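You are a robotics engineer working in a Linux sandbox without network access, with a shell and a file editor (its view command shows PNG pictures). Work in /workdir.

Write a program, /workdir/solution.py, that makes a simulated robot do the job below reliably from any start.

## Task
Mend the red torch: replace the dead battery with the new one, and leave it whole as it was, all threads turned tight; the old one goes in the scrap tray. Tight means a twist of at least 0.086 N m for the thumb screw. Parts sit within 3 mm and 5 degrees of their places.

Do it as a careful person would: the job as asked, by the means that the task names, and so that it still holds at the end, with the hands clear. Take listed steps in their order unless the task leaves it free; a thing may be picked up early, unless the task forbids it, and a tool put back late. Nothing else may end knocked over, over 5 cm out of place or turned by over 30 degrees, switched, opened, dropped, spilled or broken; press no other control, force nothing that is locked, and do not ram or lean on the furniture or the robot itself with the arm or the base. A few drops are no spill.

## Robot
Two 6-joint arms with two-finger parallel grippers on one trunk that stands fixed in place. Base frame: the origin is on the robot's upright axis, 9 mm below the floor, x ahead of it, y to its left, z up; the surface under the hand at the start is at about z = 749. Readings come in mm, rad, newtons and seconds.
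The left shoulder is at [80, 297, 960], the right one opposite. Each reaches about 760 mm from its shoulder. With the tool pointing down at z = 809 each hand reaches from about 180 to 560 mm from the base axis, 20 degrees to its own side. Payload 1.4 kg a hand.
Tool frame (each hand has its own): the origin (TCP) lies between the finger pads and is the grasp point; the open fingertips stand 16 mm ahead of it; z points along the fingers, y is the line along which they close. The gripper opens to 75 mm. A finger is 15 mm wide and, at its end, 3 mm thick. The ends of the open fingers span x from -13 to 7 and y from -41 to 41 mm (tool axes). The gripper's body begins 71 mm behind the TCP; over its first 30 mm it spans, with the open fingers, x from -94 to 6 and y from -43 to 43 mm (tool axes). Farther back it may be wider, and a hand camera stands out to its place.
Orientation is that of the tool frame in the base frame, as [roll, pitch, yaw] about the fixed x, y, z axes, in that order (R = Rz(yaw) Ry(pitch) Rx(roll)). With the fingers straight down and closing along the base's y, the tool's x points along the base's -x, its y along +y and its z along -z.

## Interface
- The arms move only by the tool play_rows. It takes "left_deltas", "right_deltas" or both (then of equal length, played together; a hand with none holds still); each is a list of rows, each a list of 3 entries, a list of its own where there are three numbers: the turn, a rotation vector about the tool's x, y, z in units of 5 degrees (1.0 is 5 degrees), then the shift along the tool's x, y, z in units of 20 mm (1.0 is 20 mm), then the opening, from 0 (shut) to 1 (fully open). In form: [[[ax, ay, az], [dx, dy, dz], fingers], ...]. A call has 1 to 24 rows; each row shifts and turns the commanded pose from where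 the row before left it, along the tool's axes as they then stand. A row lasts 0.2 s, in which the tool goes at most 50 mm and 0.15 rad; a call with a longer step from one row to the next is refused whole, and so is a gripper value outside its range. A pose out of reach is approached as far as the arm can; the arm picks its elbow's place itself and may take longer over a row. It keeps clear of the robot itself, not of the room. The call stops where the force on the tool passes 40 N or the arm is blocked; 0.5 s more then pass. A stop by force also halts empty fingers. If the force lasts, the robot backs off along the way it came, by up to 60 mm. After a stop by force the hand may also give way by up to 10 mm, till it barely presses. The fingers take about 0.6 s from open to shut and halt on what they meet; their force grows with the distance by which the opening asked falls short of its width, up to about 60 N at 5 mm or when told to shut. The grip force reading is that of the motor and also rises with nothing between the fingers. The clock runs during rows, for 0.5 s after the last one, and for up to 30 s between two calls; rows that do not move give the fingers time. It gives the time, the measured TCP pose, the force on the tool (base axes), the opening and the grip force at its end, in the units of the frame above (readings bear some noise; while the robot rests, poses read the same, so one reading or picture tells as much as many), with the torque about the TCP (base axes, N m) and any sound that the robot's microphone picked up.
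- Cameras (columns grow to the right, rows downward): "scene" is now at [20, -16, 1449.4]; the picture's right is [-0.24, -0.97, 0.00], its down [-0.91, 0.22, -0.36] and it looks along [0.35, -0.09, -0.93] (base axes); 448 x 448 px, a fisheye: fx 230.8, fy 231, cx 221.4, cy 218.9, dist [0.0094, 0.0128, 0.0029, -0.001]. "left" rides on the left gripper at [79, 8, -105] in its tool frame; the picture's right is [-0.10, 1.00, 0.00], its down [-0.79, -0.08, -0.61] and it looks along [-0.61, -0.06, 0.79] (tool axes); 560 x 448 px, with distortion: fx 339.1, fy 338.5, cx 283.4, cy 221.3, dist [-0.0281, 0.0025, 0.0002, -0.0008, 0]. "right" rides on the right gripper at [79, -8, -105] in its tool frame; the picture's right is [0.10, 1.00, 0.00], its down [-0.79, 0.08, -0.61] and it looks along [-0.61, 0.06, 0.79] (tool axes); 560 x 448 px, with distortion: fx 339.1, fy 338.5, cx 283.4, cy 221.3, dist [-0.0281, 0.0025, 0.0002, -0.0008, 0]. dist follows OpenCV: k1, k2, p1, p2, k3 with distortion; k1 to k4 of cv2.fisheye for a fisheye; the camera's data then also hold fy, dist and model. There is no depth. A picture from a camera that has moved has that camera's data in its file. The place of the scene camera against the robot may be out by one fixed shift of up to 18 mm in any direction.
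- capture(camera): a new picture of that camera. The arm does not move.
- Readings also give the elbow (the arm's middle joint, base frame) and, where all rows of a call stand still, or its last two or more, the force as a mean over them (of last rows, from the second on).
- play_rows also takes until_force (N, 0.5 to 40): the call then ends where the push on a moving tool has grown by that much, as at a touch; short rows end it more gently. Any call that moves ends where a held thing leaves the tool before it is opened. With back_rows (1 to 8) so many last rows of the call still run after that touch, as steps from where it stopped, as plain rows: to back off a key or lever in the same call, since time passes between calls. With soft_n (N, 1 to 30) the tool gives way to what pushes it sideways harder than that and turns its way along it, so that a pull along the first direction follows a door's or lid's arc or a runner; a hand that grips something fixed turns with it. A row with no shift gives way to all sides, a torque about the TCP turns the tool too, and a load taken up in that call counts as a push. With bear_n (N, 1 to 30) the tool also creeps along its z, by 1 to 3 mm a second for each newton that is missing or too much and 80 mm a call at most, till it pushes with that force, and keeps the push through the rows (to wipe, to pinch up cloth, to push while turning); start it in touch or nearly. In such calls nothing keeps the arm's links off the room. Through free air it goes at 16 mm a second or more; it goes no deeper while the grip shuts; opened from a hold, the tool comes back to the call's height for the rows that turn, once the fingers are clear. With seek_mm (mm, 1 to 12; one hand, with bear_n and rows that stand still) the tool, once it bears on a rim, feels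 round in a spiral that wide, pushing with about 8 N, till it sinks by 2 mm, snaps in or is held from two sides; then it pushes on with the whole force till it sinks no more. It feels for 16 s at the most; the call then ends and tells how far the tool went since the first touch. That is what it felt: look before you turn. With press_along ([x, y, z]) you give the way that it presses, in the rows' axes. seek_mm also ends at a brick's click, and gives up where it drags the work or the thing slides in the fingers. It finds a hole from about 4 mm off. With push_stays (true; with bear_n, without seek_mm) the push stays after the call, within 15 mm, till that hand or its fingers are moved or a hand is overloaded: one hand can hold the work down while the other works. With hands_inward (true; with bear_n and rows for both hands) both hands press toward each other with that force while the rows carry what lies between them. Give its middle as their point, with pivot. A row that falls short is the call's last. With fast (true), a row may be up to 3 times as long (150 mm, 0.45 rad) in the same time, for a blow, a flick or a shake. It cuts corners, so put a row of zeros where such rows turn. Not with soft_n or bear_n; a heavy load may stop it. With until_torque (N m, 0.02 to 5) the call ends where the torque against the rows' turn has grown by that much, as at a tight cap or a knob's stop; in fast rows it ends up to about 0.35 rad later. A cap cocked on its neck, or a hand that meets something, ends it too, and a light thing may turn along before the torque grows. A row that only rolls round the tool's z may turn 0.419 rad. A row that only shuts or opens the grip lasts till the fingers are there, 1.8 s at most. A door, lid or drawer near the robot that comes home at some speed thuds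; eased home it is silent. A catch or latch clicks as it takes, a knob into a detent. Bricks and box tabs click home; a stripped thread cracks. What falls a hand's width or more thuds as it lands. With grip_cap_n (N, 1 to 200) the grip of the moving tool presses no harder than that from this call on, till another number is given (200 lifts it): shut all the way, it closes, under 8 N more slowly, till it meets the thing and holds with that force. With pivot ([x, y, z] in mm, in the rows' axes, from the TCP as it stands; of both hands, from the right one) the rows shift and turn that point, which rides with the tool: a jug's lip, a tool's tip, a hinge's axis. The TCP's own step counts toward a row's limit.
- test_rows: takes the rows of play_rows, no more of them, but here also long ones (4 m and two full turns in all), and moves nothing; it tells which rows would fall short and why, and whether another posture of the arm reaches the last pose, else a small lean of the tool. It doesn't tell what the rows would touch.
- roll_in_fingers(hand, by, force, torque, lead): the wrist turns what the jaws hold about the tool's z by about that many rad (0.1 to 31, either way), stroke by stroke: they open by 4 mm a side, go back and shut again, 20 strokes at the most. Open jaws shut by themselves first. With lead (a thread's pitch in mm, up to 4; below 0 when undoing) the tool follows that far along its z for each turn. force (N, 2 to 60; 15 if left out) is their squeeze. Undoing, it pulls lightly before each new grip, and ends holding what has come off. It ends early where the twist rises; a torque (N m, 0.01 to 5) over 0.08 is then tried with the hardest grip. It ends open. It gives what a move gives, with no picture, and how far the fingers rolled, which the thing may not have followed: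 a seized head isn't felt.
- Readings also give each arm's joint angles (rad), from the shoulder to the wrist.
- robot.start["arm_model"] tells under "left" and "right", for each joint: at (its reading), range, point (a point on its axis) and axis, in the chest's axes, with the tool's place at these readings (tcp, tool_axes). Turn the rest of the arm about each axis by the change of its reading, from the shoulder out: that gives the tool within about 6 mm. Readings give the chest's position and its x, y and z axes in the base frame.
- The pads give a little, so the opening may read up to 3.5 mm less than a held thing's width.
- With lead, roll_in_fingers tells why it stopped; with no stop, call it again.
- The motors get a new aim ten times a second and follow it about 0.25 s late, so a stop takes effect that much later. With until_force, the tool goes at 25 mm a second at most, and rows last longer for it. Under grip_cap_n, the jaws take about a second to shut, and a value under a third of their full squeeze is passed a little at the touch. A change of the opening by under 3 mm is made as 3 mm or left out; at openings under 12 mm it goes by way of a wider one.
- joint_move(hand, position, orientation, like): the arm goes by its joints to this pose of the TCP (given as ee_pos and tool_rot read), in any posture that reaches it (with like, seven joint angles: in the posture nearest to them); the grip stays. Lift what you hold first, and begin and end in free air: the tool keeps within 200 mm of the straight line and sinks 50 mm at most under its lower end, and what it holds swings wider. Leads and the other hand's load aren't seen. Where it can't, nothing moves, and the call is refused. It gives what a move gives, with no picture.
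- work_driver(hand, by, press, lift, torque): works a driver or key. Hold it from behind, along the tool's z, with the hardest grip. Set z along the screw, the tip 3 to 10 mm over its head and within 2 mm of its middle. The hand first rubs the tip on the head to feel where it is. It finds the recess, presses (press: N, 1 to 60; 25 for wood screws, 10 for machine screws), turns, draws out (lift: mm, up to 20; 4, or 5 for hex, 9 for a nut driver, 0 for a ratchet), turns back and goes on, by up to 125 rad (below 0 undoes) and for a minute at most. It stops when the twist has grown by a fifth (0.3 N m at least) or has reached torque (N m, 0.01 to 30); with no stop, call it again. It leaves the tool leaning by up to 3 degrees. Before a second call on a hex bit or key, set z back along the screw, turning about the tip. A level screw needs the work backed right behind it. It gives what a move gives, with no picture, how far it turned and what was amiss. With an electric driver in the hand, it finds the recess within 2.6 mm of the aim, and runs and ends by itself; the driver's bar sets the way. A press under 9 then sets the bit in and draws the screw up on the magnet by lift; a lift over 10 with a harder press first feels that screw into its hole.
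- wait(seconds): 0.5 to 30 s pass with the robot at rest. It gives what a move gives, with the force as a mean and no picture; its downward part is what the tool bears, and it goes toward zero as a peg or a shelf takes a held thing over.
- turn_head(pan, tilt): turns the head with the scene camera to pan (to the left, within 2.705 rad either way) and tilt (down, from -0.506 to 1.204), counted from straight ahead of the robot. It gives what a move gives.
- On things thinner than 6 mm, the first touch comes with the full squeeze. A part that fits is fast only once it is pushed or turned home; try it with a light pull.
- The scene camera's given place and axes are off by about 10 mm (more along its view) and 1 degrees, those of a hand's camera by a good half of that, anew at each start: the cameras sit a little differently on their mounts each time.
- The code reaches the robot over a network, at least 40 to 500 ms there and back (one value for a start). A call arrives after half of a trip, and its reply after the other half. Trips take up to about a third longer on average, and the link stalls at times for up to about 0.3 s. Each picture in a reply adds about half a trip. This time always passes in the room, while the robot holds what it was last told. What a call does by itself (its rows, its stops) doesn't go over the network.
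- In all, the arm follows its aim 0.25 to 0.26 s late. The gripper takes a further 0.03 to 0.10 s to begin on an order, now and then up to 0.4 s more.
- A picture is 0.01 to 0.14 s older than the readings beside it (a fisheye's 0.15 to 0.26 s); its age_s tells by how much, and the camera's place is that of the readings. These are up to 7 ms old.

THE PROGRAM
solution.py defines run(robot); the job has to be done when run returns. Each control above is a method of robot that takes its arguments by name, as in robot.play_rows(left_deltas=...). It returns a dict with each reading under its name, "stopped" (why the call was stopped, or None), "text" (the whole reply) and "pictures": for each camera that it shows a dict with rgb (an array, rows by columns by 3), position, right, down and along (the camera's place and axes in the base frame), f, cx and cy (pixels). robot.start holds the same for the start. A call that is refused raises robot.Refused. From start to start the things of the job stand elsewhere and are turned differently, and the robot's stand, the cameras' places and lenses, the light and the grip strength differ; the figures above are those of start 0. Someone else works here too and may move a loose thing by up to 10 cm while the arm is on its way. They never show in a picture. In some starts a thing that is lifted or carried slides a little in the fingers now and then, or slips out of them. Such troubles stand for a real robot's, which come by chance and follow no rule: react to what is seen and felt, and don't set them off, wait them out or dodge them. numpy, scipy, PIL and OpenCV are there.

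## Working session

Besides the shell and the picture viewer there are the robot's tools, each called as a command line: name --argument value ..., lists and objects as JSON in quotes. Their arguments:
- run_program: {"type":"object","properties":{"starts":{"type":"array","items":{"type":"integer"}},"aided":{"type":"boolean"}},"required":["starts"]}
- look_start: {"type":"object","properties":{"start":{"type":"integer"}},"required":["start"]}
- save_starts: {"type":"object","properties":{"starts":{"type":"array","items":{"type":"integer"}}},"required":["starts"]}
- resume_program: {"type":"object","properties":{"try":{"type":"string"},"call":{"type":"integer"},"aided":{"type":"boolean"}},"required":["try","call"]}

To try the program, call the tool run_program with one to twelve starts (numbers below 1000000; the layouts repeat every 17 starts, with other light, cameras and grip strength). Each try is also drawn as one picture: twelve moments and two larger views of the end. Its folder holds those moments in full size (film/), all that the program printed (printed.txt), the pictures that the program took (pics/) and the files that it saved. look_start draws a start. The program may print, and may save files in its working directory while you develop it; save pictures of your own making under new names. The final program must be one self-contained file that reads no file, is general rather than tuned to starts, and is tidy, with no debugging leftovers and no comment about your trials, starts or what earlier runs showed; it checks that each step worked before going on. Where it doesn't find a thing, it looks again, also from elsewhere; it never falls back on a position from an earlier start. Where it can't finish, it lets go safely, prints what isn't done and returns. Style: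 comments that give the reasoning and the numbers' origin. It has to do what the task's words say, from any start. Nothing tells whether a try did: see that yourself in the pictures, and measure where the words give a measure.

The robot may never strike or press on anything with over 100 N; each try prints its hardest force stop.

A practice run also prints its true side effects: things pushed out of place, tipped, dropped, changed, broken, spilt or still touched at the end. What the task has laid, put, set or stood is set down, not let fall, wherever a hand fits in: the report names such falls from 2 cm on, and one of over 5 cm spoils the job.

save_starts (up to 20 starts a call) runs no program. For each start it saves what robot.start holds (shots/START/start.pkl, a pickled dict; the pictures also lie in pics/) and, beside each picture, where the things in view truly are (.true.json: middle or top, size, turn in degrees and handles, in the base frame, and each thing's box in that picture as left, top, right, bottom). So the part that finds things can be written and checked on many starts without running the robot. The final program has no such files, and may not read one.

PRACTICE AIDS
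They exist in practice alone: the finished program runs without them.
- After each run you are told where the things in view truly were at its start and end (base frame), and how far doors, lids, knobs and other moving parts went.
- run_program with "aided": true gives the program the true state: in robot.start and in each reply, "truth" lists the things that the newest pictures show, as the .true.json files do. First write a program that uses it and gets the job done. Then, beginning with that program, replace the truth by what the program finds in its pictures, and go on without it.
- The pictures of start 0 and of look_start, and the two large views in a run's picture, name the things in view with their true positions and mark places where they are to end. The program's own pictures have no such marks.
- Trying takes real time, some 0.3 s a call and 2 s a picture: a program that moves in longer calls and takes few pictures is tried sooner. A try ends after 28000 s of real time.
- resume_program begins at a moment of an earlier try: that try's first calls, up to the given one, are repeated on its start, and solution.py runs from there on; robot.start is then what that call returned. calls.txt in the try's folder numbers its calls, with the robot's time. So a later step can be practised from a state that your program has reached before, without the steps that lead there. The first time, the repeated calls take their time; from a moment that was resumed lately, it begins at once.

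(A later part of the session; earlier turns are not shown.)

```bash
cd /workdir && ls && wc -l src/*.py && ls /tmp/src_110 /tmp/src_108 && diff -r /tmp/src_110 src
```

```text
dev
old
pics
runs
shots
solution.py
src
start0
   119 src/10_geometry.py
    67 src/15_kinematics.py
   107 src/20_shapes.py
   157 src/25_models.py
   311 src/30_pictures.py
   196 src/40_belief.py
   316 src/50_arms.py
   274 src/55_seeing.py
   199 src/60_planning.py
   276 src/70_handling.py
   182 src/80_screws.py
   150 src/85_opening.py
   145 src/87_closing.py
   203 src/88_recovery.py
    71 src/90_job.py
  2773 total
/tmp/src_108:
10_geometry.py
15_kinematics.py
20_shapes.py
25_models.py
30_pictures.py
40_belief.py
50_arms.py
55_seeing.py
60_planning.py
70_handling.py
80_screws.py
85_opening.py
87_closing.py
88_recovery.py
90_job.py

/tmp/src_110:
10_geometry.py
15_kinematics.py
20_shapes.py
25_models.py
30_pictures.py
40_belief.py
50_arms.py
55_seeing.py
60_planning.py
70_handling.py
80_screws.py
85_opening.py
87_closing.py
88_recovery.py
90_job.py
diff -r /tmp/src_110/50_arms.py src/50_arms.py
80a81,86
>     def links(self, T):
>         """Points on the arm down to the wrist, whose motor hangs low when the hand leans back."""
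>         middles, radii = self.balls(T)
>         directions = unit(np.array([way for way in itertools.product((-1.0, 0, 1), repeat=3) if any(way)]))
>         return np.vstack([middle + radius * directions for middle, radius in zip(middles[:19], radii)])
> 
223,224c229,230
<             gaps = [other_hand.query(X)[0].min() - 70, self.apart(T, other_pose, False) - 55,
<                     self.rig.bench.from_leaflets(X).min() - 30, WALL_X - X[:, 0].max(), self.room(T)]
---
>             gaps = [other_hand.query(X)[0].min() - 70, self.apart(T, other_pose, False) - 55, self.room(T),
>                     self.rig.bench.from_leaflets(np.vstack([X, self.links(T)])).min() - 30, WALL_X - X[:, 0].max()]
249c255
<             X = apply(T, points)
---
>             X = np.vstack([apply(T, points), self.links(T)])
diff -r /tmp/src_110/60_planning.py src/60_planning.py
116a117,118
>     if part.shape.points[:, 2].max() < 10:  # jaws that are both rolled and well askew pass over a thin part
>         askew = [(skew, roll) for skew, roll in askew if abs(skew) <= 10 or not roll]
142c144
<         return (X[above_tips, 2].min() > 6
---
>         return (X[above_tips, 2].min() > 6 and space.gap(arm.links(T)) > 4
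179a182,184
>     def sweeps_clear(X, step):
>         return space.gap(np.vstack([X, X + step])) > 3
> 
188c193
<                 if room > 0 and X[:, 2].min() > 4 and space.gap(np.vstack([X, X + step])) > 3:
---
>                 if room > 0 and X[:, 2].min() > 4 and sweeps_clear(X, step) and sweeps_clear(arm.links(T), step):
diff -r /tmp/src_110/88_recovery.py src/88_recovery.py
96c96,97
<         return min(space.gap(X), space.gap(X[points[:, 2] < -30]) - 5) > margin and X[:, 0].max() < WALL_X
---
>         upper = np.vstack([X[points[:, 2] < -30], arm.links(tools[row, column])])
>         return min(space.gap(X), space.gap(upper) - 5) > margin and X[:, 0].max() < WALL_X
```

```bash
cd /workdir && cat src/60_planning.py
```

```text
# ---------------------------------------------------------------------------------------------
# Planning which hand takes a part how, and where it puts it
# ---------------------------------------------------------------------------------------------

RELEASE = 14  # the jaws open by this much to let go: 7 mm a side clear the arm's sway on the way up


class Move(NamedTuple):
    arm: Arm
    reach: np.ndarray  # the tool in the part's frame before the jaws shut
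    grasp: np.ndarray  # and once they have turned the part square to them
    goal: np.ndarray
    part: Part  # as it lies
    jaws: float  # their opening while they reach for it


# The ways to hold a battery, as turns that bring the jaws' line to y: across its width, across a
# diagonal (33 degrees from that), across its thickness, and that also when it stands on end.
# With each goes the roll that takes it past its next tipping point on the way to lying flat.
HOLDS = ([(np.eye(4), 0), (turn("x", 180), -66)]
         + [(turn("x", s * roll), -s * tip) for roll, tip in ((33, 10), (90, 48), (147, 34)) for s in BOTH]
         + [(turn("y", s * 90) @ turn("x", 90), -60) for s in BOTH])


def as_it_lies(name, T):
    """A part the way it offers itself to the jaws at the pose T, its own frame in that one's, and
    the roll with which to set it down."""
    part, (hold, tip) = PARTS[name], max(HOLDS, key=lambda way: way[0][2, :3] @ T[2, :3])
    if not tip:
        return part, hold, tip
    posture = standing(part.shape, hold)
    _, y, z = apply(posture, part.shape.solids[0].points).T
    posture = shift(0, -(y.min() + y.max()) / 2) @ posture
    shape = Shape([solid for solid in placed(part.shape, posture) if solid.outline])
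    widest = min(z[y > y.max() - 1].max(), z[y < y.min() + 1].max())
    return part._replace(shape=shape, width=np.ptp(y), grip=(0, widest - 7), offsets=(0,)), posture, tip


def grasp_pose(part, yaw, pitch, offset=0, skew=0, roll=0):
    x, z = part.grip
    z = max(z, 1.5 + 5.8 * np.sin(abs(pitch) * DEG))  # a leaning fingertip has one corner lower
    # A leaning pad trails behind its tip, so the tip goes that much further.
    ahead = min(part.shape.points[:, 2].max() - z, 20) / 2 * np.tan(pitch * DEG) - offset
    return (shift(x, 0, z) @ turn("z", yaw) @ shift(ahead) @ turn("x", roll) @ pointing(skew, pitch)
            @ shift(0, 0, -TIP))


def free_places(rig, name, kept):
    """Poses on the bare bench where a part has room all round, the best in each 6 cm square and
    30 degrees, and what each costs. 'kept' are outlines that had better stay free."""
    belief = rig.belief
    x, y, yaw = (a.ravel() for a in np.meshgrid(range(-380, 260, 20), range(-270, 180, 20), range(0, 360, 15)))
    poses = np.array([turn("z", a) for a in yaw])
    poses[:, 0, 3], poses[:, 1, 3] = x, y
    skin = belief.skin(name, name)
    skin = skin[np.unique(np.floor(skin[:, :2] / 12), axis=0, return_index=True)[1]]
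    outlines = apply(poses, skin)
    taken = [apply(inv(T), shape.skin) for shape, T in Space(rig, [name]).things]
    room, spare = (rig.bench.clearance(outlines, np.vstack(taken + more)).min(1) for more in ([], kept))
    cost = norm(np.c_[x, y] - PARTS[name].parking) / 200 + np.abs(wrap(yaw)) / 360
    cost += ramp(room, 40, 18) + 3 * (spare < 25)
    # No hand gets close to a leaflet or within 20 cm of the trunk, so a place well away from both is better.
    from_trunk = [norm(np.c_[x, y] - arm.shoulder[:2]) for arm in rig.arms]
    from_trunk.append((belief.value["cradle"] @ poses)[:, 0, 3])
    cost += 2 * ramp(rig.bench.from_leaflets(outlines).min(1), 110, 20) + 2 * ramp(np.min(from_trunk, axis=0), 330, 230)
    order = np.argsort(cost)
    order = order[room[order] > 18]
    best = order[np.unique(np.c_[x // 60, y // 60, yaw // 30][order], axis=0, return_index=True)[1]]
    return poses[best], cost[best]


def cheapest_chain(cost, at_start, at_goal, clear):
    """Moves (from a row, by a column, to a row) that lead from a start to a goal, if there are any.
    The rows of 'cost' are places and its columns grasps. Whether the hand is 'clear' is slow to
    test, so it is tested only along the cheapest chain, till one passes."""
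    cost, clear = cost.copy(), functools.lru_cache(maxsize=None)(clear)
    while True:
        to_go = np.where(at_goal, 0, np.inf)
        for _ in range(4):
            arriving = cost + np.where(at_start, np.inf, to_go)[:, None]
            leaving = cost + arriving.min(0)
            to_go = np.where(at_goal, 0, leaving.min(1))
        row, chain = to_go[at_start].argmin(), []
        while np.isfinite(to_go[row]) and not at_goal[row]:
            column = leaving[row].argmin()
            chain.append((row, column, arriving[:, column].argmin()))
            row = chain[-1][2]
        blocked = [(row, column) for a, column, b in chain for row in (a, b) if not clear(row, column)]
        if not blocked:
            return chain
        cost[tuple(zip(*blocked))] = np.inf


def plan(rig, name, goals=None, care=1, without=(), moved=np.eye(4), snug=False):
    """The cheapest chain of moves that takes a part to one of the goals, or with none given to a
    free place. Where one grasp can't serve both ends, the part is set down on the way and taken
    anew. 'care' weighs how much an upright, central grasp matters at the goal. 'without' names
    things that will be out of the way, and 'moved' is how the part will have been dragged by then.
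    With 'snug' the fingertips may brush the part's neighbours."""
    belief = rig.belief
    here, seated = moved @ belief.pose(name), belief.rides_on(name, ["body"])
    free, free_cost = free_places(rig, name, rig.bench.kept if goals is None else [])
    part, posture, tip = as_it_lies(name, here)
    if tip and goals is not None:
        raise Trouble(f"the {name} has tipped over")
    # Narrow jaws come down on the torch's rim, where wide ones might shut on its walls.
    here, jaws = here @ inv(posture), round(part.width + 10) if snug or seated else wide_open(part)
    places = free @ standing(part.shape, turn("x", tip)) if tip else free
    places = places if goals is None else np.concatenate([places, goals])

    # Columns are grasps. Rows are places, the first of them being the ways to reach for the part.
    styles = list(itertools.product((0, 180), (*range(0, 57, 4), -10, -20), part.offsets[:1 if seated else None]))
    best = 0
    if seated and "battery" in name:  # a hand that leans back leaves the bulkhead to the other one
        styles, best = [(0, pitch, 0) for pitch in range(12, 57, 4)], 24
    askew = [(0, 0)] if seated else list(itertools.product(range(-30, 31, 10), (0, -10, 10)))
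    if part.shape.points[:, 2].max() < 10:  # jaws that are both rolled and well askew pass over a thin part
        askew = [(skew, roll) for skew, roll in askew if abs(skew) <= 10 or not roll]
    reaches = np.array([[grasp_pose(part, *style, *way) for style in styles] for way in askew])
    grasps = reaches[askew.index((0, 0))]
    tools = np.concatenate([here @ reaches, places[:, None] @ grasps])
    row = np.arange(len(tools))
    at_start, given = row < len(askew), row >= len(askew) + len(free)
    at_goal = ~at_start if goals is None else given
    awkward = np.array([max((pitch - best) / 50, (best - pitch) / 20) + offset / 30 for _, pitch, offset in styles])
    extra = np.r_[np.abs(askew) @ [1 / 7, 1 / 4], free_cost, np.zeros(given.sum())]
    cost = 0.5 + extra[:, None] + np.select([given, at_start & seated], [care, 8], 1)[:, None] * awkward
    room = np.hstack([arm.room(tools) for arm in rig.arms])
    # The limits are known to about a centimetre. An arm that has met one keeps further from them.
    wary = np.repeat([1 + min(arm.shortfalls, 3) for arm in rig.arms], len(styles))
    cost = np.where(room > -4, np.tile(cost, 2) + 2 * wary ** 2 * ramp(room, 6 + 6 * wary, -4), np.inf)
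    # At the torch the left hand comes from behind, where neither reflector nor handle hides its work.
    cost[given & (care > 1) | at_start & seated, len(styles):] += 6

    space = Space(rig, [name, *without])

    def clear(row, column):
        """Whether the hand has room. The fingers need 4 mm, the gripper's body with its longer lever 12."""
        arm = rig.arms[column // len(styles)]
        T = tools[row, column % len(styles)]
        points = hand_points(arm.hand, jaws if at_start[row] else round(part.width + (0 if tip else RELEASE)))
        X, above_tips = apply(T, points), points[:, 2] < 0
        nested = given[row] or at_start[row] and (seated or snug)
        return (X[above_tips, 2].min() > 6 and space.gap(arm.links(T)) > 4
                and arm.apart(T, rest_pose(rig.other(arm))) > norm(part.shape.points).max() - 10
                and space.gap(X[above_tips | (not nested)]) > (-2 if snug and at_start[row] else 4)
                and space.gap(X[points[:, 2] < -70]) > (4 if snug else 12) and X[:, 0].max() < WALL_X + 10 * snug
                and (not at_start[row] or part.shape.gap(apply(inv(here), X)) > 2))

    chain = cheapest_chain(cost, at_start, at_goal, clear)
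    if not chain and snug:
        raise Trouble(f"no hand can take the {name} from where it is to where it has to go")
    if not chain:
        return plan(rig, name, goals, care, without, moved, True)
    dev_say("plan", name, *[(rig.arms[c // len(styles)].hand, styles[c % len(styles)], askew[a] if at_start[a] else '', round(room[a, c]), ff(to_vector(places[b - len(askew)])[[0, 1, 5]], 0)) for a, c, b in chain])  #DEV
    moves = []
    for a, column, b in chain:
        hand, style = divmod(column, len(styles))
        reach, grasp = inv(posture) @ [reaches[a, style] if at_start[a] else grasps[style], grasps[style]]
        moves.append(Move(rig.arms[hand], reach, grasp, places[b - len(askew)] @ posture, part, jaws))
    return moves


def wide_open(part):
    return min(round(1.4 * part.width + 16), FULL_OPENING)


def drags(rig, name):
    """Ways to drag a loose part into the open and toward the middle of an arm's reach, some 43 cm
    from its shoulder, the best first: the arm, its pose with the fingertips on the part, the shift."""
    belief, space, corners = rig.belief, Space(rig, [name]), PARTS[name].shape.solids[0].points
    here, skin, size = belief.pose(name), belief.skin(name, "cradle"), np.ptp(corners, axis=0)
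    postures = np.array([pointing(yaw, lean) @ turn("z", roll) @ shift(0, 0, -TIP)
                         for yaw in range(0, 360, 15) for lean in (0, 20, 40, 55, 62) for roll in (0, 90, -90)])

    def gain(step):
        rubbing = min(space.gap(skin), 4) - min(space.gap(skin + share * step) for share in (0.2, 0.5, 1))
        far = min(abs(norm((here[:3, 3] + step - arm.shoulder)[:2]) - 430) for arm in rig.arms)
        room = min(space.gap(skin + step), space.gap(skin + step + 25 * UP))  # the torch's handle overhangs the bench
        return room - 10 * max(rubbing, 0) - 200 * rig.bench.cluttered(skin + step).mean() - (far / 30) ** 2

    def sweeps_clear(X, step):
        return space.gap(np.vstack([X, X + step])) > 3

    def ways(step):
        # A part follows straightest when pulled near its leading edge, but nearer than its height it may tip.
        x, y, _ = corners.mean(0) + np.maximum(size / 2 - size[2], 0) * (unit(step) @ here[:3, :3])
        poses = shift(*apply(here, (x, y, size[2]))) @ postures
        for arm in rig.arms:
            # As a last resort, this may use up the margin that the limits have.
            for T, room in zip(poses, np.minimum(arm.room(poses), arm.room(shift(*step) @ poses)) + 14):
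                X = apply(T, hand_points(arm.hand, 0))
                if room > 0 and X[:, 2].min() > 4 and sweeps_clear(X, step) and sweeps_clear(arm.links(T), step):
                    yield min(room, 30) + min(space.gap(X), 10) - 8 * T[2, 2], (arm, T, shift(*step))

    steps = [(turn("z", yaw) @ shift(way))[:3, 3] for way in (40, 70) for yaw in range(0, 360, 15)]
    for gained, step in ranked((gain(step) - gain(0 * step), step) for step in steps):
        if gained > -15:
            yield from (way for _, way in ranked(ways(step))[:1])
```

```bash
cd /workdir && cat src/70_handling.py
```

```text
# ---------------------------------------------------------------------------------------------
# Taking parts up and setting them down
# ---------------------------------------------------------------------------------------------

PADS = shift(-1, 0, TIP - 4)  # where the pads bear on a part, in the tool frame


def lies_flat(T):
    """Whether a part at the pose T lies upright on the bench itself."""
    return lean_of(T) < 9 and T[2, 3] < 8


def off_seat(belief, name):
    return to_vector(inv(PARTS[name].seat) @ belief.pose(name, "body"))


def unmoved(arm, name):
    """Looks whether a loose thing still is where it was, unless that is hidden from here. If it
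    isn't, it is searched for."""
    rig, belief, shape = arm.rig, arm.belief, arm.belief.shape[name]
    before, picture = belief.pose(name), see(arm)
    view = belief.pose(picture.camera)
    X = apply(inv(view) @ before, shape.skin)
    shown = picture.shows(picture.project(X)) & (cast(belief.scene(view, [name]), unit(X))[0] > norm(X))
    if belief.rides_on(name, ["body"]) or name in PARTS and shown.mean() < 0.45:
        return True
    belief.loosen(name, LYING)
    fallen = not lies_flat(before)
    enough = (0.75 if fallen else 0.55) * 0.7 ** rig.false_alarms.count(name)
    seen = belief.fit(picture, [name], enough) >= enough or spot(rig, picture, name, shape, before, fallen)
    if not seen:
        find(rig, name, shape, before, name in PARTS)
    stayed = norm(to_vector(inv(before) @ belief.pose(name))) < 8
    if stayed and not seen:  # it shows poorly from here, so less is asked of the next look
        rig.false_alarms.append(name)
    return seen and stayed


def drag(name, arm, T, step):
    """Drags a loose part with the fingertips, which grip its top better than the bench does its foot."""
    belief, push = arm.belief, 3 + 2 * PARTS[name].weight
    dev_say("drag", arm.hand, step[:2, 3], to_vector(T))  #DEV
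    go(arm, raised(T, 35), 0)
    if unmoved(arm, name):
        arm.settle(raised(T, 6), 1)
        arm.press(T, -push * UP)
        arm.press(step @ T, push * (0.3 * unit(step[:3, 3]) - UP))
        arm.press(raised(step @ T, 10), 0 * UP, 12)
        belief.put(name, step @ belief.pose(name), 4 * LYING, "cradle")
        arm.move(raised(step @ T, 50))
        unmoved(arm, name)
        dev_true(name.split()[0])  #DEV


def plan_or_drag(rig, name, goals, care):
    """Plans a part's way. One that has got under the torch's handle or head, or to where the jaws
    don't get round it, is first dragged clear."""
    belief = rig.belief

    def plan_after(step):
        X = apply(inv(belief.pose("body")) @ step, belief.skin(name, "cradle"))
        with contextlib.suppress(Trouble):
            if min(BODY.gap(X + height * UP) for height in range(0, 41, 5)) > 4:
                return plan(rig, name, goals, care, moved=step)
        return []

    for _ in range(4):
        moves = plan_after(shift()) if lies_flat(belief.pose(name)) else plan(rig, name, goals, care)
        if moves:
            return moves
        ways = list(itertools.islice(drags(rig, name), 12))
        if not ways:
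            break
        drag(name, *next((way for way in ways if plan_after(way[2])), ways[0]))
    rig.lost.add(name)  # it may have been mistaken, so the next try looks for it anew
    raise Trouble(f"no hand can take the {name} from where it lies to where it has to go")


def reach_for(rig, name, goals=None, care=1):
    """Plans a part's way and brings the open jaws round it. Returns the moves."""
    belief = rig.belief
    for _ in range(6):
        moves = plan_or_drag(rig, name, goals, care)
        arm, reach, _, _, part, jaws = moves[0]
        above = part.shape.points[:, 2].max() - part.grip[1] + 6
        go(arm, raised(belief.pose(name) @ reach, above + 28), jaws)
        if unmoved(arm, name):
            arm.move(raised(belief.pose(name) @ reach, above))
            if unmoved(arm, name):
                arm.settle(raised(belief.pose(name) @ reach, above), 2)
                arm.settle(belief.pose(name) @ reach, 1)
                return moves
    raise Trouble(f"the {name} doesn't stay where it is seen")


def holding(arm):
    """Whether the opening suits the held part's width, within the 3 mm that the pads give."""
    return abs(arm.opening - arm.held_width) < 3


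def take_hold(move, name, squeeze=None):
    """Shuts the jaws, which centre the part between them and turn it square."""
    arm, belief, part = move.arm, move.arm.belief, move.part
    arm.grip(0, squeeze or part.squeeze)
    for _ in range(2):
        if 0.4 < arm.opening - part.width < 10:  # friction holds it askew
            arm.grip(min(arm.opening + 6, FULL_OPENING))
            arm.grip(0)
    if abs(arm.opening - part.width) > 3:
        arm.grip(move.jaws)
        if belief.parent[name] == "cradle":
            arm.rig.lost.add(name)
        raise Trouble(f"the jaws didn't get hold of the {name}")
    kept = from_vector(to_vector(belief.pose(name, arm.hand) @ move.reach) * [1, 0, 1, 0, 1, 0])
    belief.put(name, kept @ inv(move.grasp), SEATED, arm.hand)
    belief.loosen(name, spread([1, 0.15, 0.8], [0.25, 0.6, 0.3]), move.grasp @ PADS)
    arm.held, arm.held_width, belief.load[arm.hand] = name, part.width, part.weight
    arm.rig.false_alarms.clear()


def watch(arm):
    """Looks at the torch and at how the held part sits in the fingers, where it may have slid."""
    belief, name = arm.belief, arm.held
    if not holding(arm):
        raise Trouble(f"the {name} has slipped out")
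    # Right over the body, the cover hides all of it but a glossy sliver, which would mislead a fit.
    hidden = name == "cover" and norm(belief.pose(name, "body")[:2, 3]) < 20
    picture = arm.look() if hidden else see(arm)
    pads, slide = inv(belief.value[name]) @ PADS, spread([1, 0, 1], [0, 1.5, 0])
    belief.loosen(name, 0.4 * slide, pads)
    enough = 0.7 if PARTS[name].weight > 1 else 0.4  # a heavy part swings far once it slides
    share = belief.fit(picture, [name], enough)
    if share < enough:
        guesses = [PADS @ turn("y", angle) @ inv(pads) for angle in range(-30, 31, 10)]
        if not belief.refit(picture, name, guesses, spread([3, 0.5, 3], [2, 4.5, 2]), pads, max(share + 0.12, 0.55)):
            belief.fit(picture, [name])


def open_jaws(arm, onto, sigma):
    """Opens the jaws with no strain left in the arm, so that the hand doesn't jump."""
    belief, name = arm.belief, arm.held
    belief.load[arm.hand] = 0.0
    arm.press(arm.pose, 0 * UP, 12)
    belief.attach(name, onto, sigma)
    arm.held = None
    arm.grip(min(arm.opening + RELEASE, FULL_OPENING))


def let_go(arm, onto, sigma):
    open_jaws(arm, onto, sigma)
    if abs(arm.pose[2, 1]) > 0.3:  # the part leans on the lower finger, which eases it down
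        arm.move(arm.pose @ shift(0, 0, -20), 3)
    arm.move(raised(arm.pose, 45))


def hand_gap(arm, place):
    """The room that the hand has with the held part at a place, the way the part now sits in the fingers."""
    T = place @ inv(arm.belief.value[arm.held])
    return Space(arm.rig, [arm.hand]).gap(apply(T, hand_points(arm.hand, round(arm.opening))))


def place_nearby(arm):
    """A free place on the bench where the hand can leave what it holds."""
    belief, name = arm.belief, arm.held
    places, cost = free_places(arm.rig, name, [])
    places = places @ as_it_lies(name, belief.pose(name))[1]
    tools = places @ inv(belief.value[name])
    cost += norm((tools - arm.pose)[:, :3, 3]) / 100 + 10 * ramp(arm.room(tools), 8, -20)
    cost += [10 * ramp(hand_gap(arm, place), 12, -4) for place in places]
    return places[cost.argmin()]


def lower(arm, goal, onto=None):
    """Carries the held part to a place on the bench, or in a thing, which may get moved meanwhile."""
    belief, name = arm.belief, arm.held
    place = inv(belief.pose(onto or "cradle")) @ goal
    for _ in range(4):
        if not onto and hand_gap(arm, place) < 0:  # the part has slid since the place was chosen
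            place = place_nearby(arm)
        go(arm, raised(belief.pose(onto or "cradle") @ place, 36 if onto else 20) @ inv(belief.value[name]))
        watch(arm)
        if unmoved(arm, onto) if onto else hand_gap(arm, place) >= 0:
            break
    T = belief.pose(onto or "cradle") @ place @ inv(belief.value[name])
    if arm.room(T) < -25:
        raise Trouble(f"the place for the {name} is out of reach")
    arm.move(raised(T, 8), 15)
    belief.load[arm.hand] = 0.0
    arm.press(raised(T, -2), -1.0 * UP)
    if apply(arm.pose - T, arm.point)[2] > 7:
        arm.rig.bench.rule_out(belief.pose(name))
        raise Trouble(f"something is in the way under the {name}")


def set_down(arm, goal, onto=None):
    name = arm.held
    lower(arm, goal, onto)
    let_go(arm, "cradle", LYING + spread(1, [1, 3, 1]))
    if name not in arm.rig.lost:  # else it will be searched for anyway
        unmoved(arm, name)


def fetch(rig, name, goals=None, care=1, unseat=take_hold):
    """Takes a part up, by way of other places if need be, so that it can go to one of the goals.
    Returns that last move. 'unseat' takes it out of the torch."""
    for _ in range(6):
        move, *more = reach_for(rig, name, goals, care)
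        (unseat if rig.belief.parent[name] == "body" else take_hold)(move, name)
        if not more:
            return move
        set_down(move.arm, move.goal)
    raise Trouble(f"the {name} doesn't get to where it has to go")


class Fitting:
    """The held part on its way into a seat, which is given in the frame of another thing."""

    def __init__(self, arm, frame, seat):
        self.arm, self.belief, self.name, self.frame, self.seat = arm, arm.belief, arm.held, frame, seat

    def tool(self, height, x=0.0, y=0.0):
        """The tool's pose with the part that far from its seat."""
        return self.belief.pose(self.frame) @ shift(x, y, height) @ self.seat @ inv(self.belief.value[self.name])

    @property
    def offset(self):
        return (self.belief.pose(self.name, self.frame) - self.seat)[:3, 3]

    @property
    def height(self):
        return self.offset[2]

    def sink(self, height, within, twist=0):
        """Lowers the part to a height. The arm lands within about a millimetre; if the part
        catches on the way, it is rubbed lightly across the spot till it drops in."""
        self.arm.press(self.tool(height), 0 * UP, 3)
        caught = self.height
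        dev_say("down", caught)  #DEV
        if caught > height + within:
            star = [r * turn("z", a + twist)[:2, 0] for a in (0, 60, 120) for r in (1, 2, 1, 0, -1, -2, -1, 0)]
            self.arm.drive([(self.tool(caught, *2.5 * p), -1.1 * UP, None) for p in star])
            self.arm.press(self.tool(height), 0 * UP)
            dev_say("rubbed", self.height)  #DEV
        return self.height < height + within

    def enter(self, rim):
        """Brings the part over its seat and down past the height 'rim', where it can catch."""
        arm = self.arm
        go(arm, self.tool(rim + 22))
        watch(arm)
        for attempt in range(5):
            arm.settle(self.tool(rim + 5), 0.8)
            watch(arm)
            arm.settle(self.tool(rim + 3), 0.6)
            dev_say("hover", inv(self.seat) @ self.belief.pose(self.name, self.frame))  #DEV
            if self.height > rim + 9:
                raise Trouble(f"something is in the way of the {self.name}")
            if norm(self.offset[:2]) > 6:  # farther than the rubbing reaches
                continue
            # The first step is short, so that a part that catches isn't turned in the fingers.
            if all(self.sink(max(rim - depth, 1.5), 3.2, 25 * attempt) for depth in (5, 9)):
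                return
            jolted(self.belief)
        raise Trouble(f"the {self.name} doesn't go in")


def drawn_out(arm):
    """How far the held part is over its seat. A part that sticks brings the torch up with it,
    which then hangs on the hand with about 4 N."""
    belief, part = arm.belief, PARTS[arm.held]
    belief.loosen("body", spread([2, 1, 4], [3, 3, 0.5]))
    see(arm)
    height = Fitting(arm, "body", part.seat).height
    dev_say("out", height, belief.pose("body"))  #DEV
    jolted(belief)
    return height if arm.push[2] < 2.8 + part.weight else 0
```

```bash
cd /workdir && cat src/55_seeing.py
```

```text
# ---------------------------------------------------------------------------------------------
# Finding the things and keeping track of them
# ---------------------------------------------------------------------------------------------

LYING = spread([1, 1, 0.3], [0.3, 0.3, 1])  # how well a thing just set down on the bench is known
SEATED = spread(0.05, 0.05)


class Bench:
    """Which points round the cradle have been seen to be bare bench, and where leaflets stand on it."""

    def __init__(self):
        self.grid = np.stack(np.meshgrid(np.arange(-440, 301, 10.0), np.arange(-300, 401, 10.0), [0.0]), -1)[:, :, 0]
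        self.votes = np.zeros(self.grid.shape[:2])
        self.leaflets = []
        self.kept = []  # outlines that are kept free for setting the batteries down on their way

    def note(self, belief, picture):
        view, cradle = belief.pose(picture.camera), belief.value["cradle"]
        # The robot's chest overhangs the bench. What it hides is taken to be like what lies right before it.
        hidden = np.maximum(CHEST_X + 35 - apply(cradle, self.grid)[..., :1], 0)
        X = apply(inv(view), self.grid + hidden * cradle[0, :3])
        pixels = picture.project(X)
        seen = picture.shows(pixels) & (X[..., 2] > 20)
        seen[seen] = np.isinf(cast(belief.scene(view), unit(X[seen]))[0])
        # Most of what lies near the cradle is bench. Shadows change its brightness but not its hue.
        near = seen & (norm(self.grid) < 220)
        if near.sum() > 100:
            colour = np.log(picture.sample(pixels) + 5)
            colour -= np.median(colour[near], axis=0)
            alike = (np.ptp(colour, axis=-1) < 0.14) & (np.abs(colour.mean(-1)) < 0.7)
            self.votes += seen * np.where(alike, 1, -1)

    def cells(self, points):
        cell = np.clip(np.rint((points - self.grid[0, 0])[..., :2] / 10) + 1, 0, np.array(self.votes.shape[::-1]) + 1)
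        return cell[..., 1].astype(int), cell[..., 0].astype(int)

    def rule_out(self, T):
        """Keeps a place from being chosen again."""
        self.votes[norm((self.grid - T[:3, 3])[..., :2]) < 25] = 0

    def find_leaflets(self):
        """A leaflet shows as a long straight edge behind the torch, with bare bench before it and
        beside its corners. The bench has room for two."""
        poses = np.array([shift(x, y) @ turn("z", yaw) for x in range(-620, 261, 10) for y in range(90, 330, 6)
                          for yaw in range(-24, 25, 3)])
        marks = np.array(list(itertools.product(range(-245, 246, 10), range(-25, 46, 10), [0])))
        signs = np.where((np.abs(marks[:, 0]) < 210) & (marks[:, 1] > 0), -1, 1)
        votes = np.pad(np.clip(self.votes, -2, 2) / 2, 1)
        scores = np.concatenate([votes[self.cells(apply(some, marks))] @ signs for some in np.array_split(poses, 50)])
        self.leaflets = []
        while scores.max() > 60 and len(self.leaflets) < 2:  # a corner alone scores about 80, a whole edge 300
            self.leaflets.append(poses[scores.argmax()])
            scores[np.abs(poses - self.leaflets[-1])[:, 0, 3] < 420] = 0

    def from_leaflets(self, points):
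        """A lower bound on each point's distance from the nearest leaflet."""
        gaps = np.full(points.shape[:-1], np.inf)
        for T in self.leaflets:
            gaps = np.minimum(gaps, (apply(inv(T), points) @ LEAFLET.planes[:, :3].T + LEAFLET.planes[:, 3]).max(-1))
        return gaps

    def masks(self, view):
        """The leaflets as seen from 'view', set back by their doubt. Their drawings look like the parts."""
        return [(LEAFLET, inv(view) @ T @ shift(0, 12)) for T in self.leaflets]

    def clearance(self, points, taken):
        """The distance from each point to the nearest that is taken or isn't known to be bare."""
        bare = np.pad(cv2.medianBlur(np.uint8(self.votes > 0), 3), 1)  # a lone point is a speck in a picture
        bare[self.cells(taken)] = 0
        return 10 * cv2.distanceTransform(bare, cv2.DIST_L2, 5)[self.cells(points)]

    def cluttered(self, points):
        """Whether each point has been seen to be over something that has no model, or off the bench."""
        return np.pad(self.votes, 1)[self.cells(points)] < -1


def add(belief, name, shape, T, sigma, parent="cradle"):
    belief.put(name, T, sigma, parent)
    belief.shape[name] = shape


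def see(arm, knocked=False):
    """Takes a picture and fits the torch and what is fixed to the bench to it."""
    belief, picture = arm.belief, arm.look()
    if knocked:
        guesses = [belief.pose("body")] + [shift(x, 0, SPLIT) for x in range(0, 90, 14)]
        belief.refit(picture, "body", guesses, spread([5, 2, 1], [2, 1, 2]))
    names = ["cradle", "block", "body"]
    names += [name for name in ("cover", "clip", *SCREWS) if belief.rides_on(name, ["body"])]
    if belief.fit(picture, names) < 0.45:
        # In a posture unlike those seen so far the arm may be further off than the filter expects.
        before = belief.cov.copy()
        belief.loosen(arm.hand, spread(6, 1))
        if belief.fit(picture, names, 0.55) < 0.55:
            belief.cov = before
    return picture


def jolted(belief):
    """The torch lies loose in its cradle: a touch can slide it along, or roll it a little."""
    x, doubt = belief.pose("body")[0, 3], spread([2, 1, 0.1], [0.8, 0.1, 0.6])
    if x < 20:  # its tail is between the cradle's cheeks
        belief.put("body", shift(x, 0, SPLIT), doubt, "cradle")
    else:
        belief.loosen("body", doubt)


def rest_pose(arm):
    """The arm drawn in and swung away from the other one, as far as the wall allows."""
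    yaws = yaw_of(arm.base) + SIDE[arm.hand] * np.arange(25, -31, -5)
    poses = np.array([shift(*arm.shoulder[:2], 240) @ turn("z", yaw) @ shift(275) @ pointing(0, 15) for yaw in yaws])
    return poses[np.minimum(arm.room(poses), 8).argmax()]


def rest(arm):
    if norm((arm.pose - rest_pose(arm))[:3, 3]) > 40:
        arm.travel(rest_pose(arm), None if arm.held else FULL_OPENING)


def go(arm, T, jaws=None):
    """Travels with the other arm out of the way."""
    rest(arm.rig.other(arm))
    arm.travel(T, jaws)


def add_torch(belief):
    add(belief, "body", BODY, shift(0, 0, SPLIT), spread([1, 1, 0.1], [0.5, 0.1, 0.5]))
    for name in ("cover", "lamp", "keeper", "dead battery"):
        add(belief, name, PARTS[name].shape, PARTS[name].seat, SEATED, "body")
    add(belief, "clip", CLIP, CLIP_SEAT, spread(0.3, 0.3), "cover")
    for name, T in SCREWS.items():
        add(belief, name, SCREW, T, spread(0.2, 0.1), "cover")
    # The block for the screws belongs to the same fixture as the cradle. The pictures have to bear this out.
    add(belief, "block", BLOCK, shift(-209.5, 95, 0), spread([2, 2, 0.2], [0.1, 0.1, 1]))


def find_torch(rig):
    """Finds the torch in the hand cameras, turning the hands to either side if need be."""
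    belief = rig.belief
    pictures = [arm.look() for arm in rig.arms]
    for arm, picture in zip(rig.arms, pictures):
        # The fingers in a picture tell how the camera sits on its mount.
        belief.fit(picture, [arm.hand], shapes=[gripper(arm.hand, arm.opening, True)])

    def views():
        yield from pictures[::-1]
        for swing, arm in itertools.product((35, -70, 35), rig.arms):
            arm.move(arm.pose @ turn("z", swing))
            yield arm.look()

    for picture in views():
        view = belief.pose(picture.camera)
        plane = inv(view) @ shift(0, 0, 740)  # the bench is within about 10 mm of that height
        score, seen = ranked(detect(picture, plane, WHOLE_TORCH, ((200, 750), (-450, 500)), belief.scene(view),
                                    spread([6, 6, 10], [2, 2, 3]), 3))[0]
        if score > 0.68:  # by chance, up to half of a model's edges find some edge in a picture
            T = view @ seen
            add(belief, "cradle", CRADLE, shift(*T[:3, 3]) @ turn("z", yaw_of(T)), spread(40, [0.05, 0.05, 10]), None)
            if belief.fit(picture, ["cradle"], shapes=[WHOLE_TORCH], near=[seen]) > 0.6:
                return add_torch(belief)
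            del belief.shape["cradle"]
            belief.put("cradle", np.eye(4), spread(0, 0))
    raise Trouble("the torch is nowhere in sight")


def survey(rig):
    """Looks at the torch from several sides with each hand, which calibrates the arms."""
    belief = rig.belief
    for arm in rig.arms:
        rig.bench.note(belief, see(arm))
    for arm in rig.arms[::-1]:
        for point, distance, swing in (((-60, -90, 0), 360, -40), ((-90, -60, 0), 340, 35), ((-20, 0, 50), 210, 0)):
            go(arm, arm.view(np.array(point), distance, swing=swing))
            rig.bench.note(belief, see(arm))
        if belief.sigma("body", arm.hand)[:3].max() > 1.5:
            raise Trouble(f"the {arm.hand} camera can't make out the torch")
        rig.bench.find_leaflets()


def standing(shape, T):
    """The turn T, shifted so that the shape is centred on the origin and touches z = 0."""
    X = np.vstack([solid.points for solid in placed(shape, T) if solid.outline])
    return shift(*-(X.min(0) + np.ptp(X, axis=0) * [0.5, 0.5, 0])) @ T


def label_side(picture, seen):
    """The new battery has the same outline upside down. Returns the turn, none or a half, that
    puts its red terminal where the picture has it, or None if its faces are seen edge on."""
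    def evidence(twin):
        T = seen @ twin
        terminal = apply(T, TERMINAL)
        facing = ramp(-unit(terminal) @ T[:3, 2], 0.1, 0.4)
        column, row = np.clip(picture.project(terminal), 4, picture.size - 5).round().astype(int)
        return facing * (min(picture.fits[RED, row - 2:row + 3, column - 2:column + 3].max(), 0.6) - 0.3)

    worse, better = sorted((np.eye(4), shift(0, 0, 28.5) @ turn("x", 180)), key=evidence)
    return better if evidence(better) - evidence(worse) > 0.15 else None


def spot(rig, picture, name, shape, around, fallen=False):
    """Searches a picture for a thing near the pose 'around'. One that has fallen may lie on any
    face or lean, on the bench, in the torch or on top of it."""
    belief = rig.belief
    view = belief.pose(picture.camera)
    others = belief.scene(view, [other for other in belief.shape if belief.rides_on(other, [name])])
    others += rig.bench.masks(view)
    region, core = around[:2, 3:] + (160 if fallen else 250) * BOTH, [shape.solids[0].points.mean(0)]

    def plausible(score, T):
        """A thing rests on something, nothing sinks into the bench, the fixture or a battery, and what
        lay flat seldom tips. Of two ways round that look alike, the one that it had is likelier."""
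        gap = min(shape.gap(apply(inv(T) @ P, other.skin)) for other, P in others)
        height = apply(view @ T, shape.points)[:, 2].min()
        score *= ramp(min(gap, height), 60, 6) * ramp(min(gap if "battery" in name else 0, height), -35, -5)
        score *= ramp(min(other.gap(apply(inv(P) @ T, core)) for other, P in others if other in (CRADLE, BLOCK)), 0, 4)
        score *= 0.87 if lies_flat(around) and not lies_flat(view @ T) else 1
        return score + 0.03 * (inv(around) @ view @ T)[0, 0], T

    def search(postures, heights, doubt, count):
        return ranked(plausible(score, T @ P) for P in postures for height in heights
                      for score, T in detect(picture, inv(view) @ shift(0, 0, height), Shape(placed(shape, P)),
                                             region, others, doubt, count))

    faces = [np.eye(4)] + [standing(shape, turn(*how)) for how in (("x", 90), ("y", 90), ("y", -90)) if fallen]
    score, seen = search(faces, [0], spread([4, 4, 2], [1, 1, 5]), 6)[0]
    dev_spot(name, [(score, view @ seen)])  #DEV
    face = max(faces, key=lambda P: P[2, :3] @ (view @ seen)[2, :3])
    foot = view @ seen @ inv(face)
    T, doubt = shift(*foot[:2, 3]) @ turn("z", yaw_of(foot)) @ face, LYING * [8, 8, 1, 1, 1, 4]
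    if fallen and score < 0.85:
        leans = [(0, roll) for roll in range(-60, 91, 30)] + list(itertools.product((-20, 20), (0, 90)))
        postures = [standing(shape, turn("y", pitch) @ turn("x", roll)) for pitch, roll in leans]
        matches = search(postures, (0, 22, 44), spread([4, 4, 8], 7), 3)  # the bench, the bay's floor, the rim
        # A box at the wrong roll has much the same outline, so the best are tried at other rolls too.
        middle, seat = shift(*shape.skin.mean(0)), belief.pose("body", picture.camera) @ PARTS[name].seat
        guesses = [T @ middle @ turn("x", roll) @ inv(middle) for _, T in matches[:6] for roll in range(-60, 91, 30)]
        guesses += [seat @ shift(x, 0, z) for x in (-8, 0, 8) for z in (0, 6, 14)]
        best = ranked(plausible(*try_pose(picture, shape, T, spread(5, 6), others)) for T in guesses)[0]
        dev_spot(name, [(best[0], view @ best[1])])  #DEV
        if best[0] > max(score + 0.05, 0.8):
            (score, seen), T, doubt = best, view @ best[1], spread(8, 5)
    twin = label_side(picture, seen) if shape is BATTERY and fallen else np.eye(4)
    if shape is KEEPER and T[:3, 0] @ around[:3, 0] < 0:  # its two ends look the same
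        twin = turn("z", 180)
    # The more poses are tried, the better a wrong one fits. A corner alone fits either way round,
    # and many a dark gap looks somewhat like the keeper.
    cut_off = not picture.shows(picture.project(apply(seen, shape.points))).all()
    if score < (0.78 if cut_off or shape is KEEPER else 0.68 if fallen else 0.6) or twin is None:
        return False
    add(belief, name, shape, T @ twin, SEATED)
    belief.loosen(name, doubt, inv(face @ twin))
    explained = norm(rig.bench.grid - T[:3, 3]) < norm(shape.points).max() + 25
    rig.bench.votes[explained] = np.maximum(rig.bench.votes[explained], 0)
    return belief.fit(picture, [name], near=[seen @ twin]) > 0.5


def look_round(rig, around, fallen):
    """Pictures from both hands, first of the pose 'around' from several sides, then of all the
    bench. Each comes with that pose, shifted to where the camera is aimed."""
    here = around[:3, 3] * [1, 1, 0]
    elsewhere = [np.array([x, y, 0.0]) for x in (-220, 0, 200) for y in (-130, 110)]
    elsewhere.sort(key=lambda point: norm(point - here))
    for point, swing in [(here, swing) for swing in (0, 35, -35)] + [(point, 0) for point in elsewhere]:
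        for arm in sorted(rig.arms, key=lambda a: norm(a.shoulder - point)):
            T = arm.view(point, 280 if fallen else 320, swing=swing)
            if not arm.held and arm.room(T) > 0:
                go(arm, T, FULL_OPENING)
                yield see(arm, fallen), shift(*(point - here)) @ around


def find(rig, name, shape, around, fallen=False):
    if not any(spot(rig, picture, name, shape, near, fallen) for picture, near in look_round(rig, around, fallen)):
        raise Trouble(f"the {name} is nowhere in sight")
```

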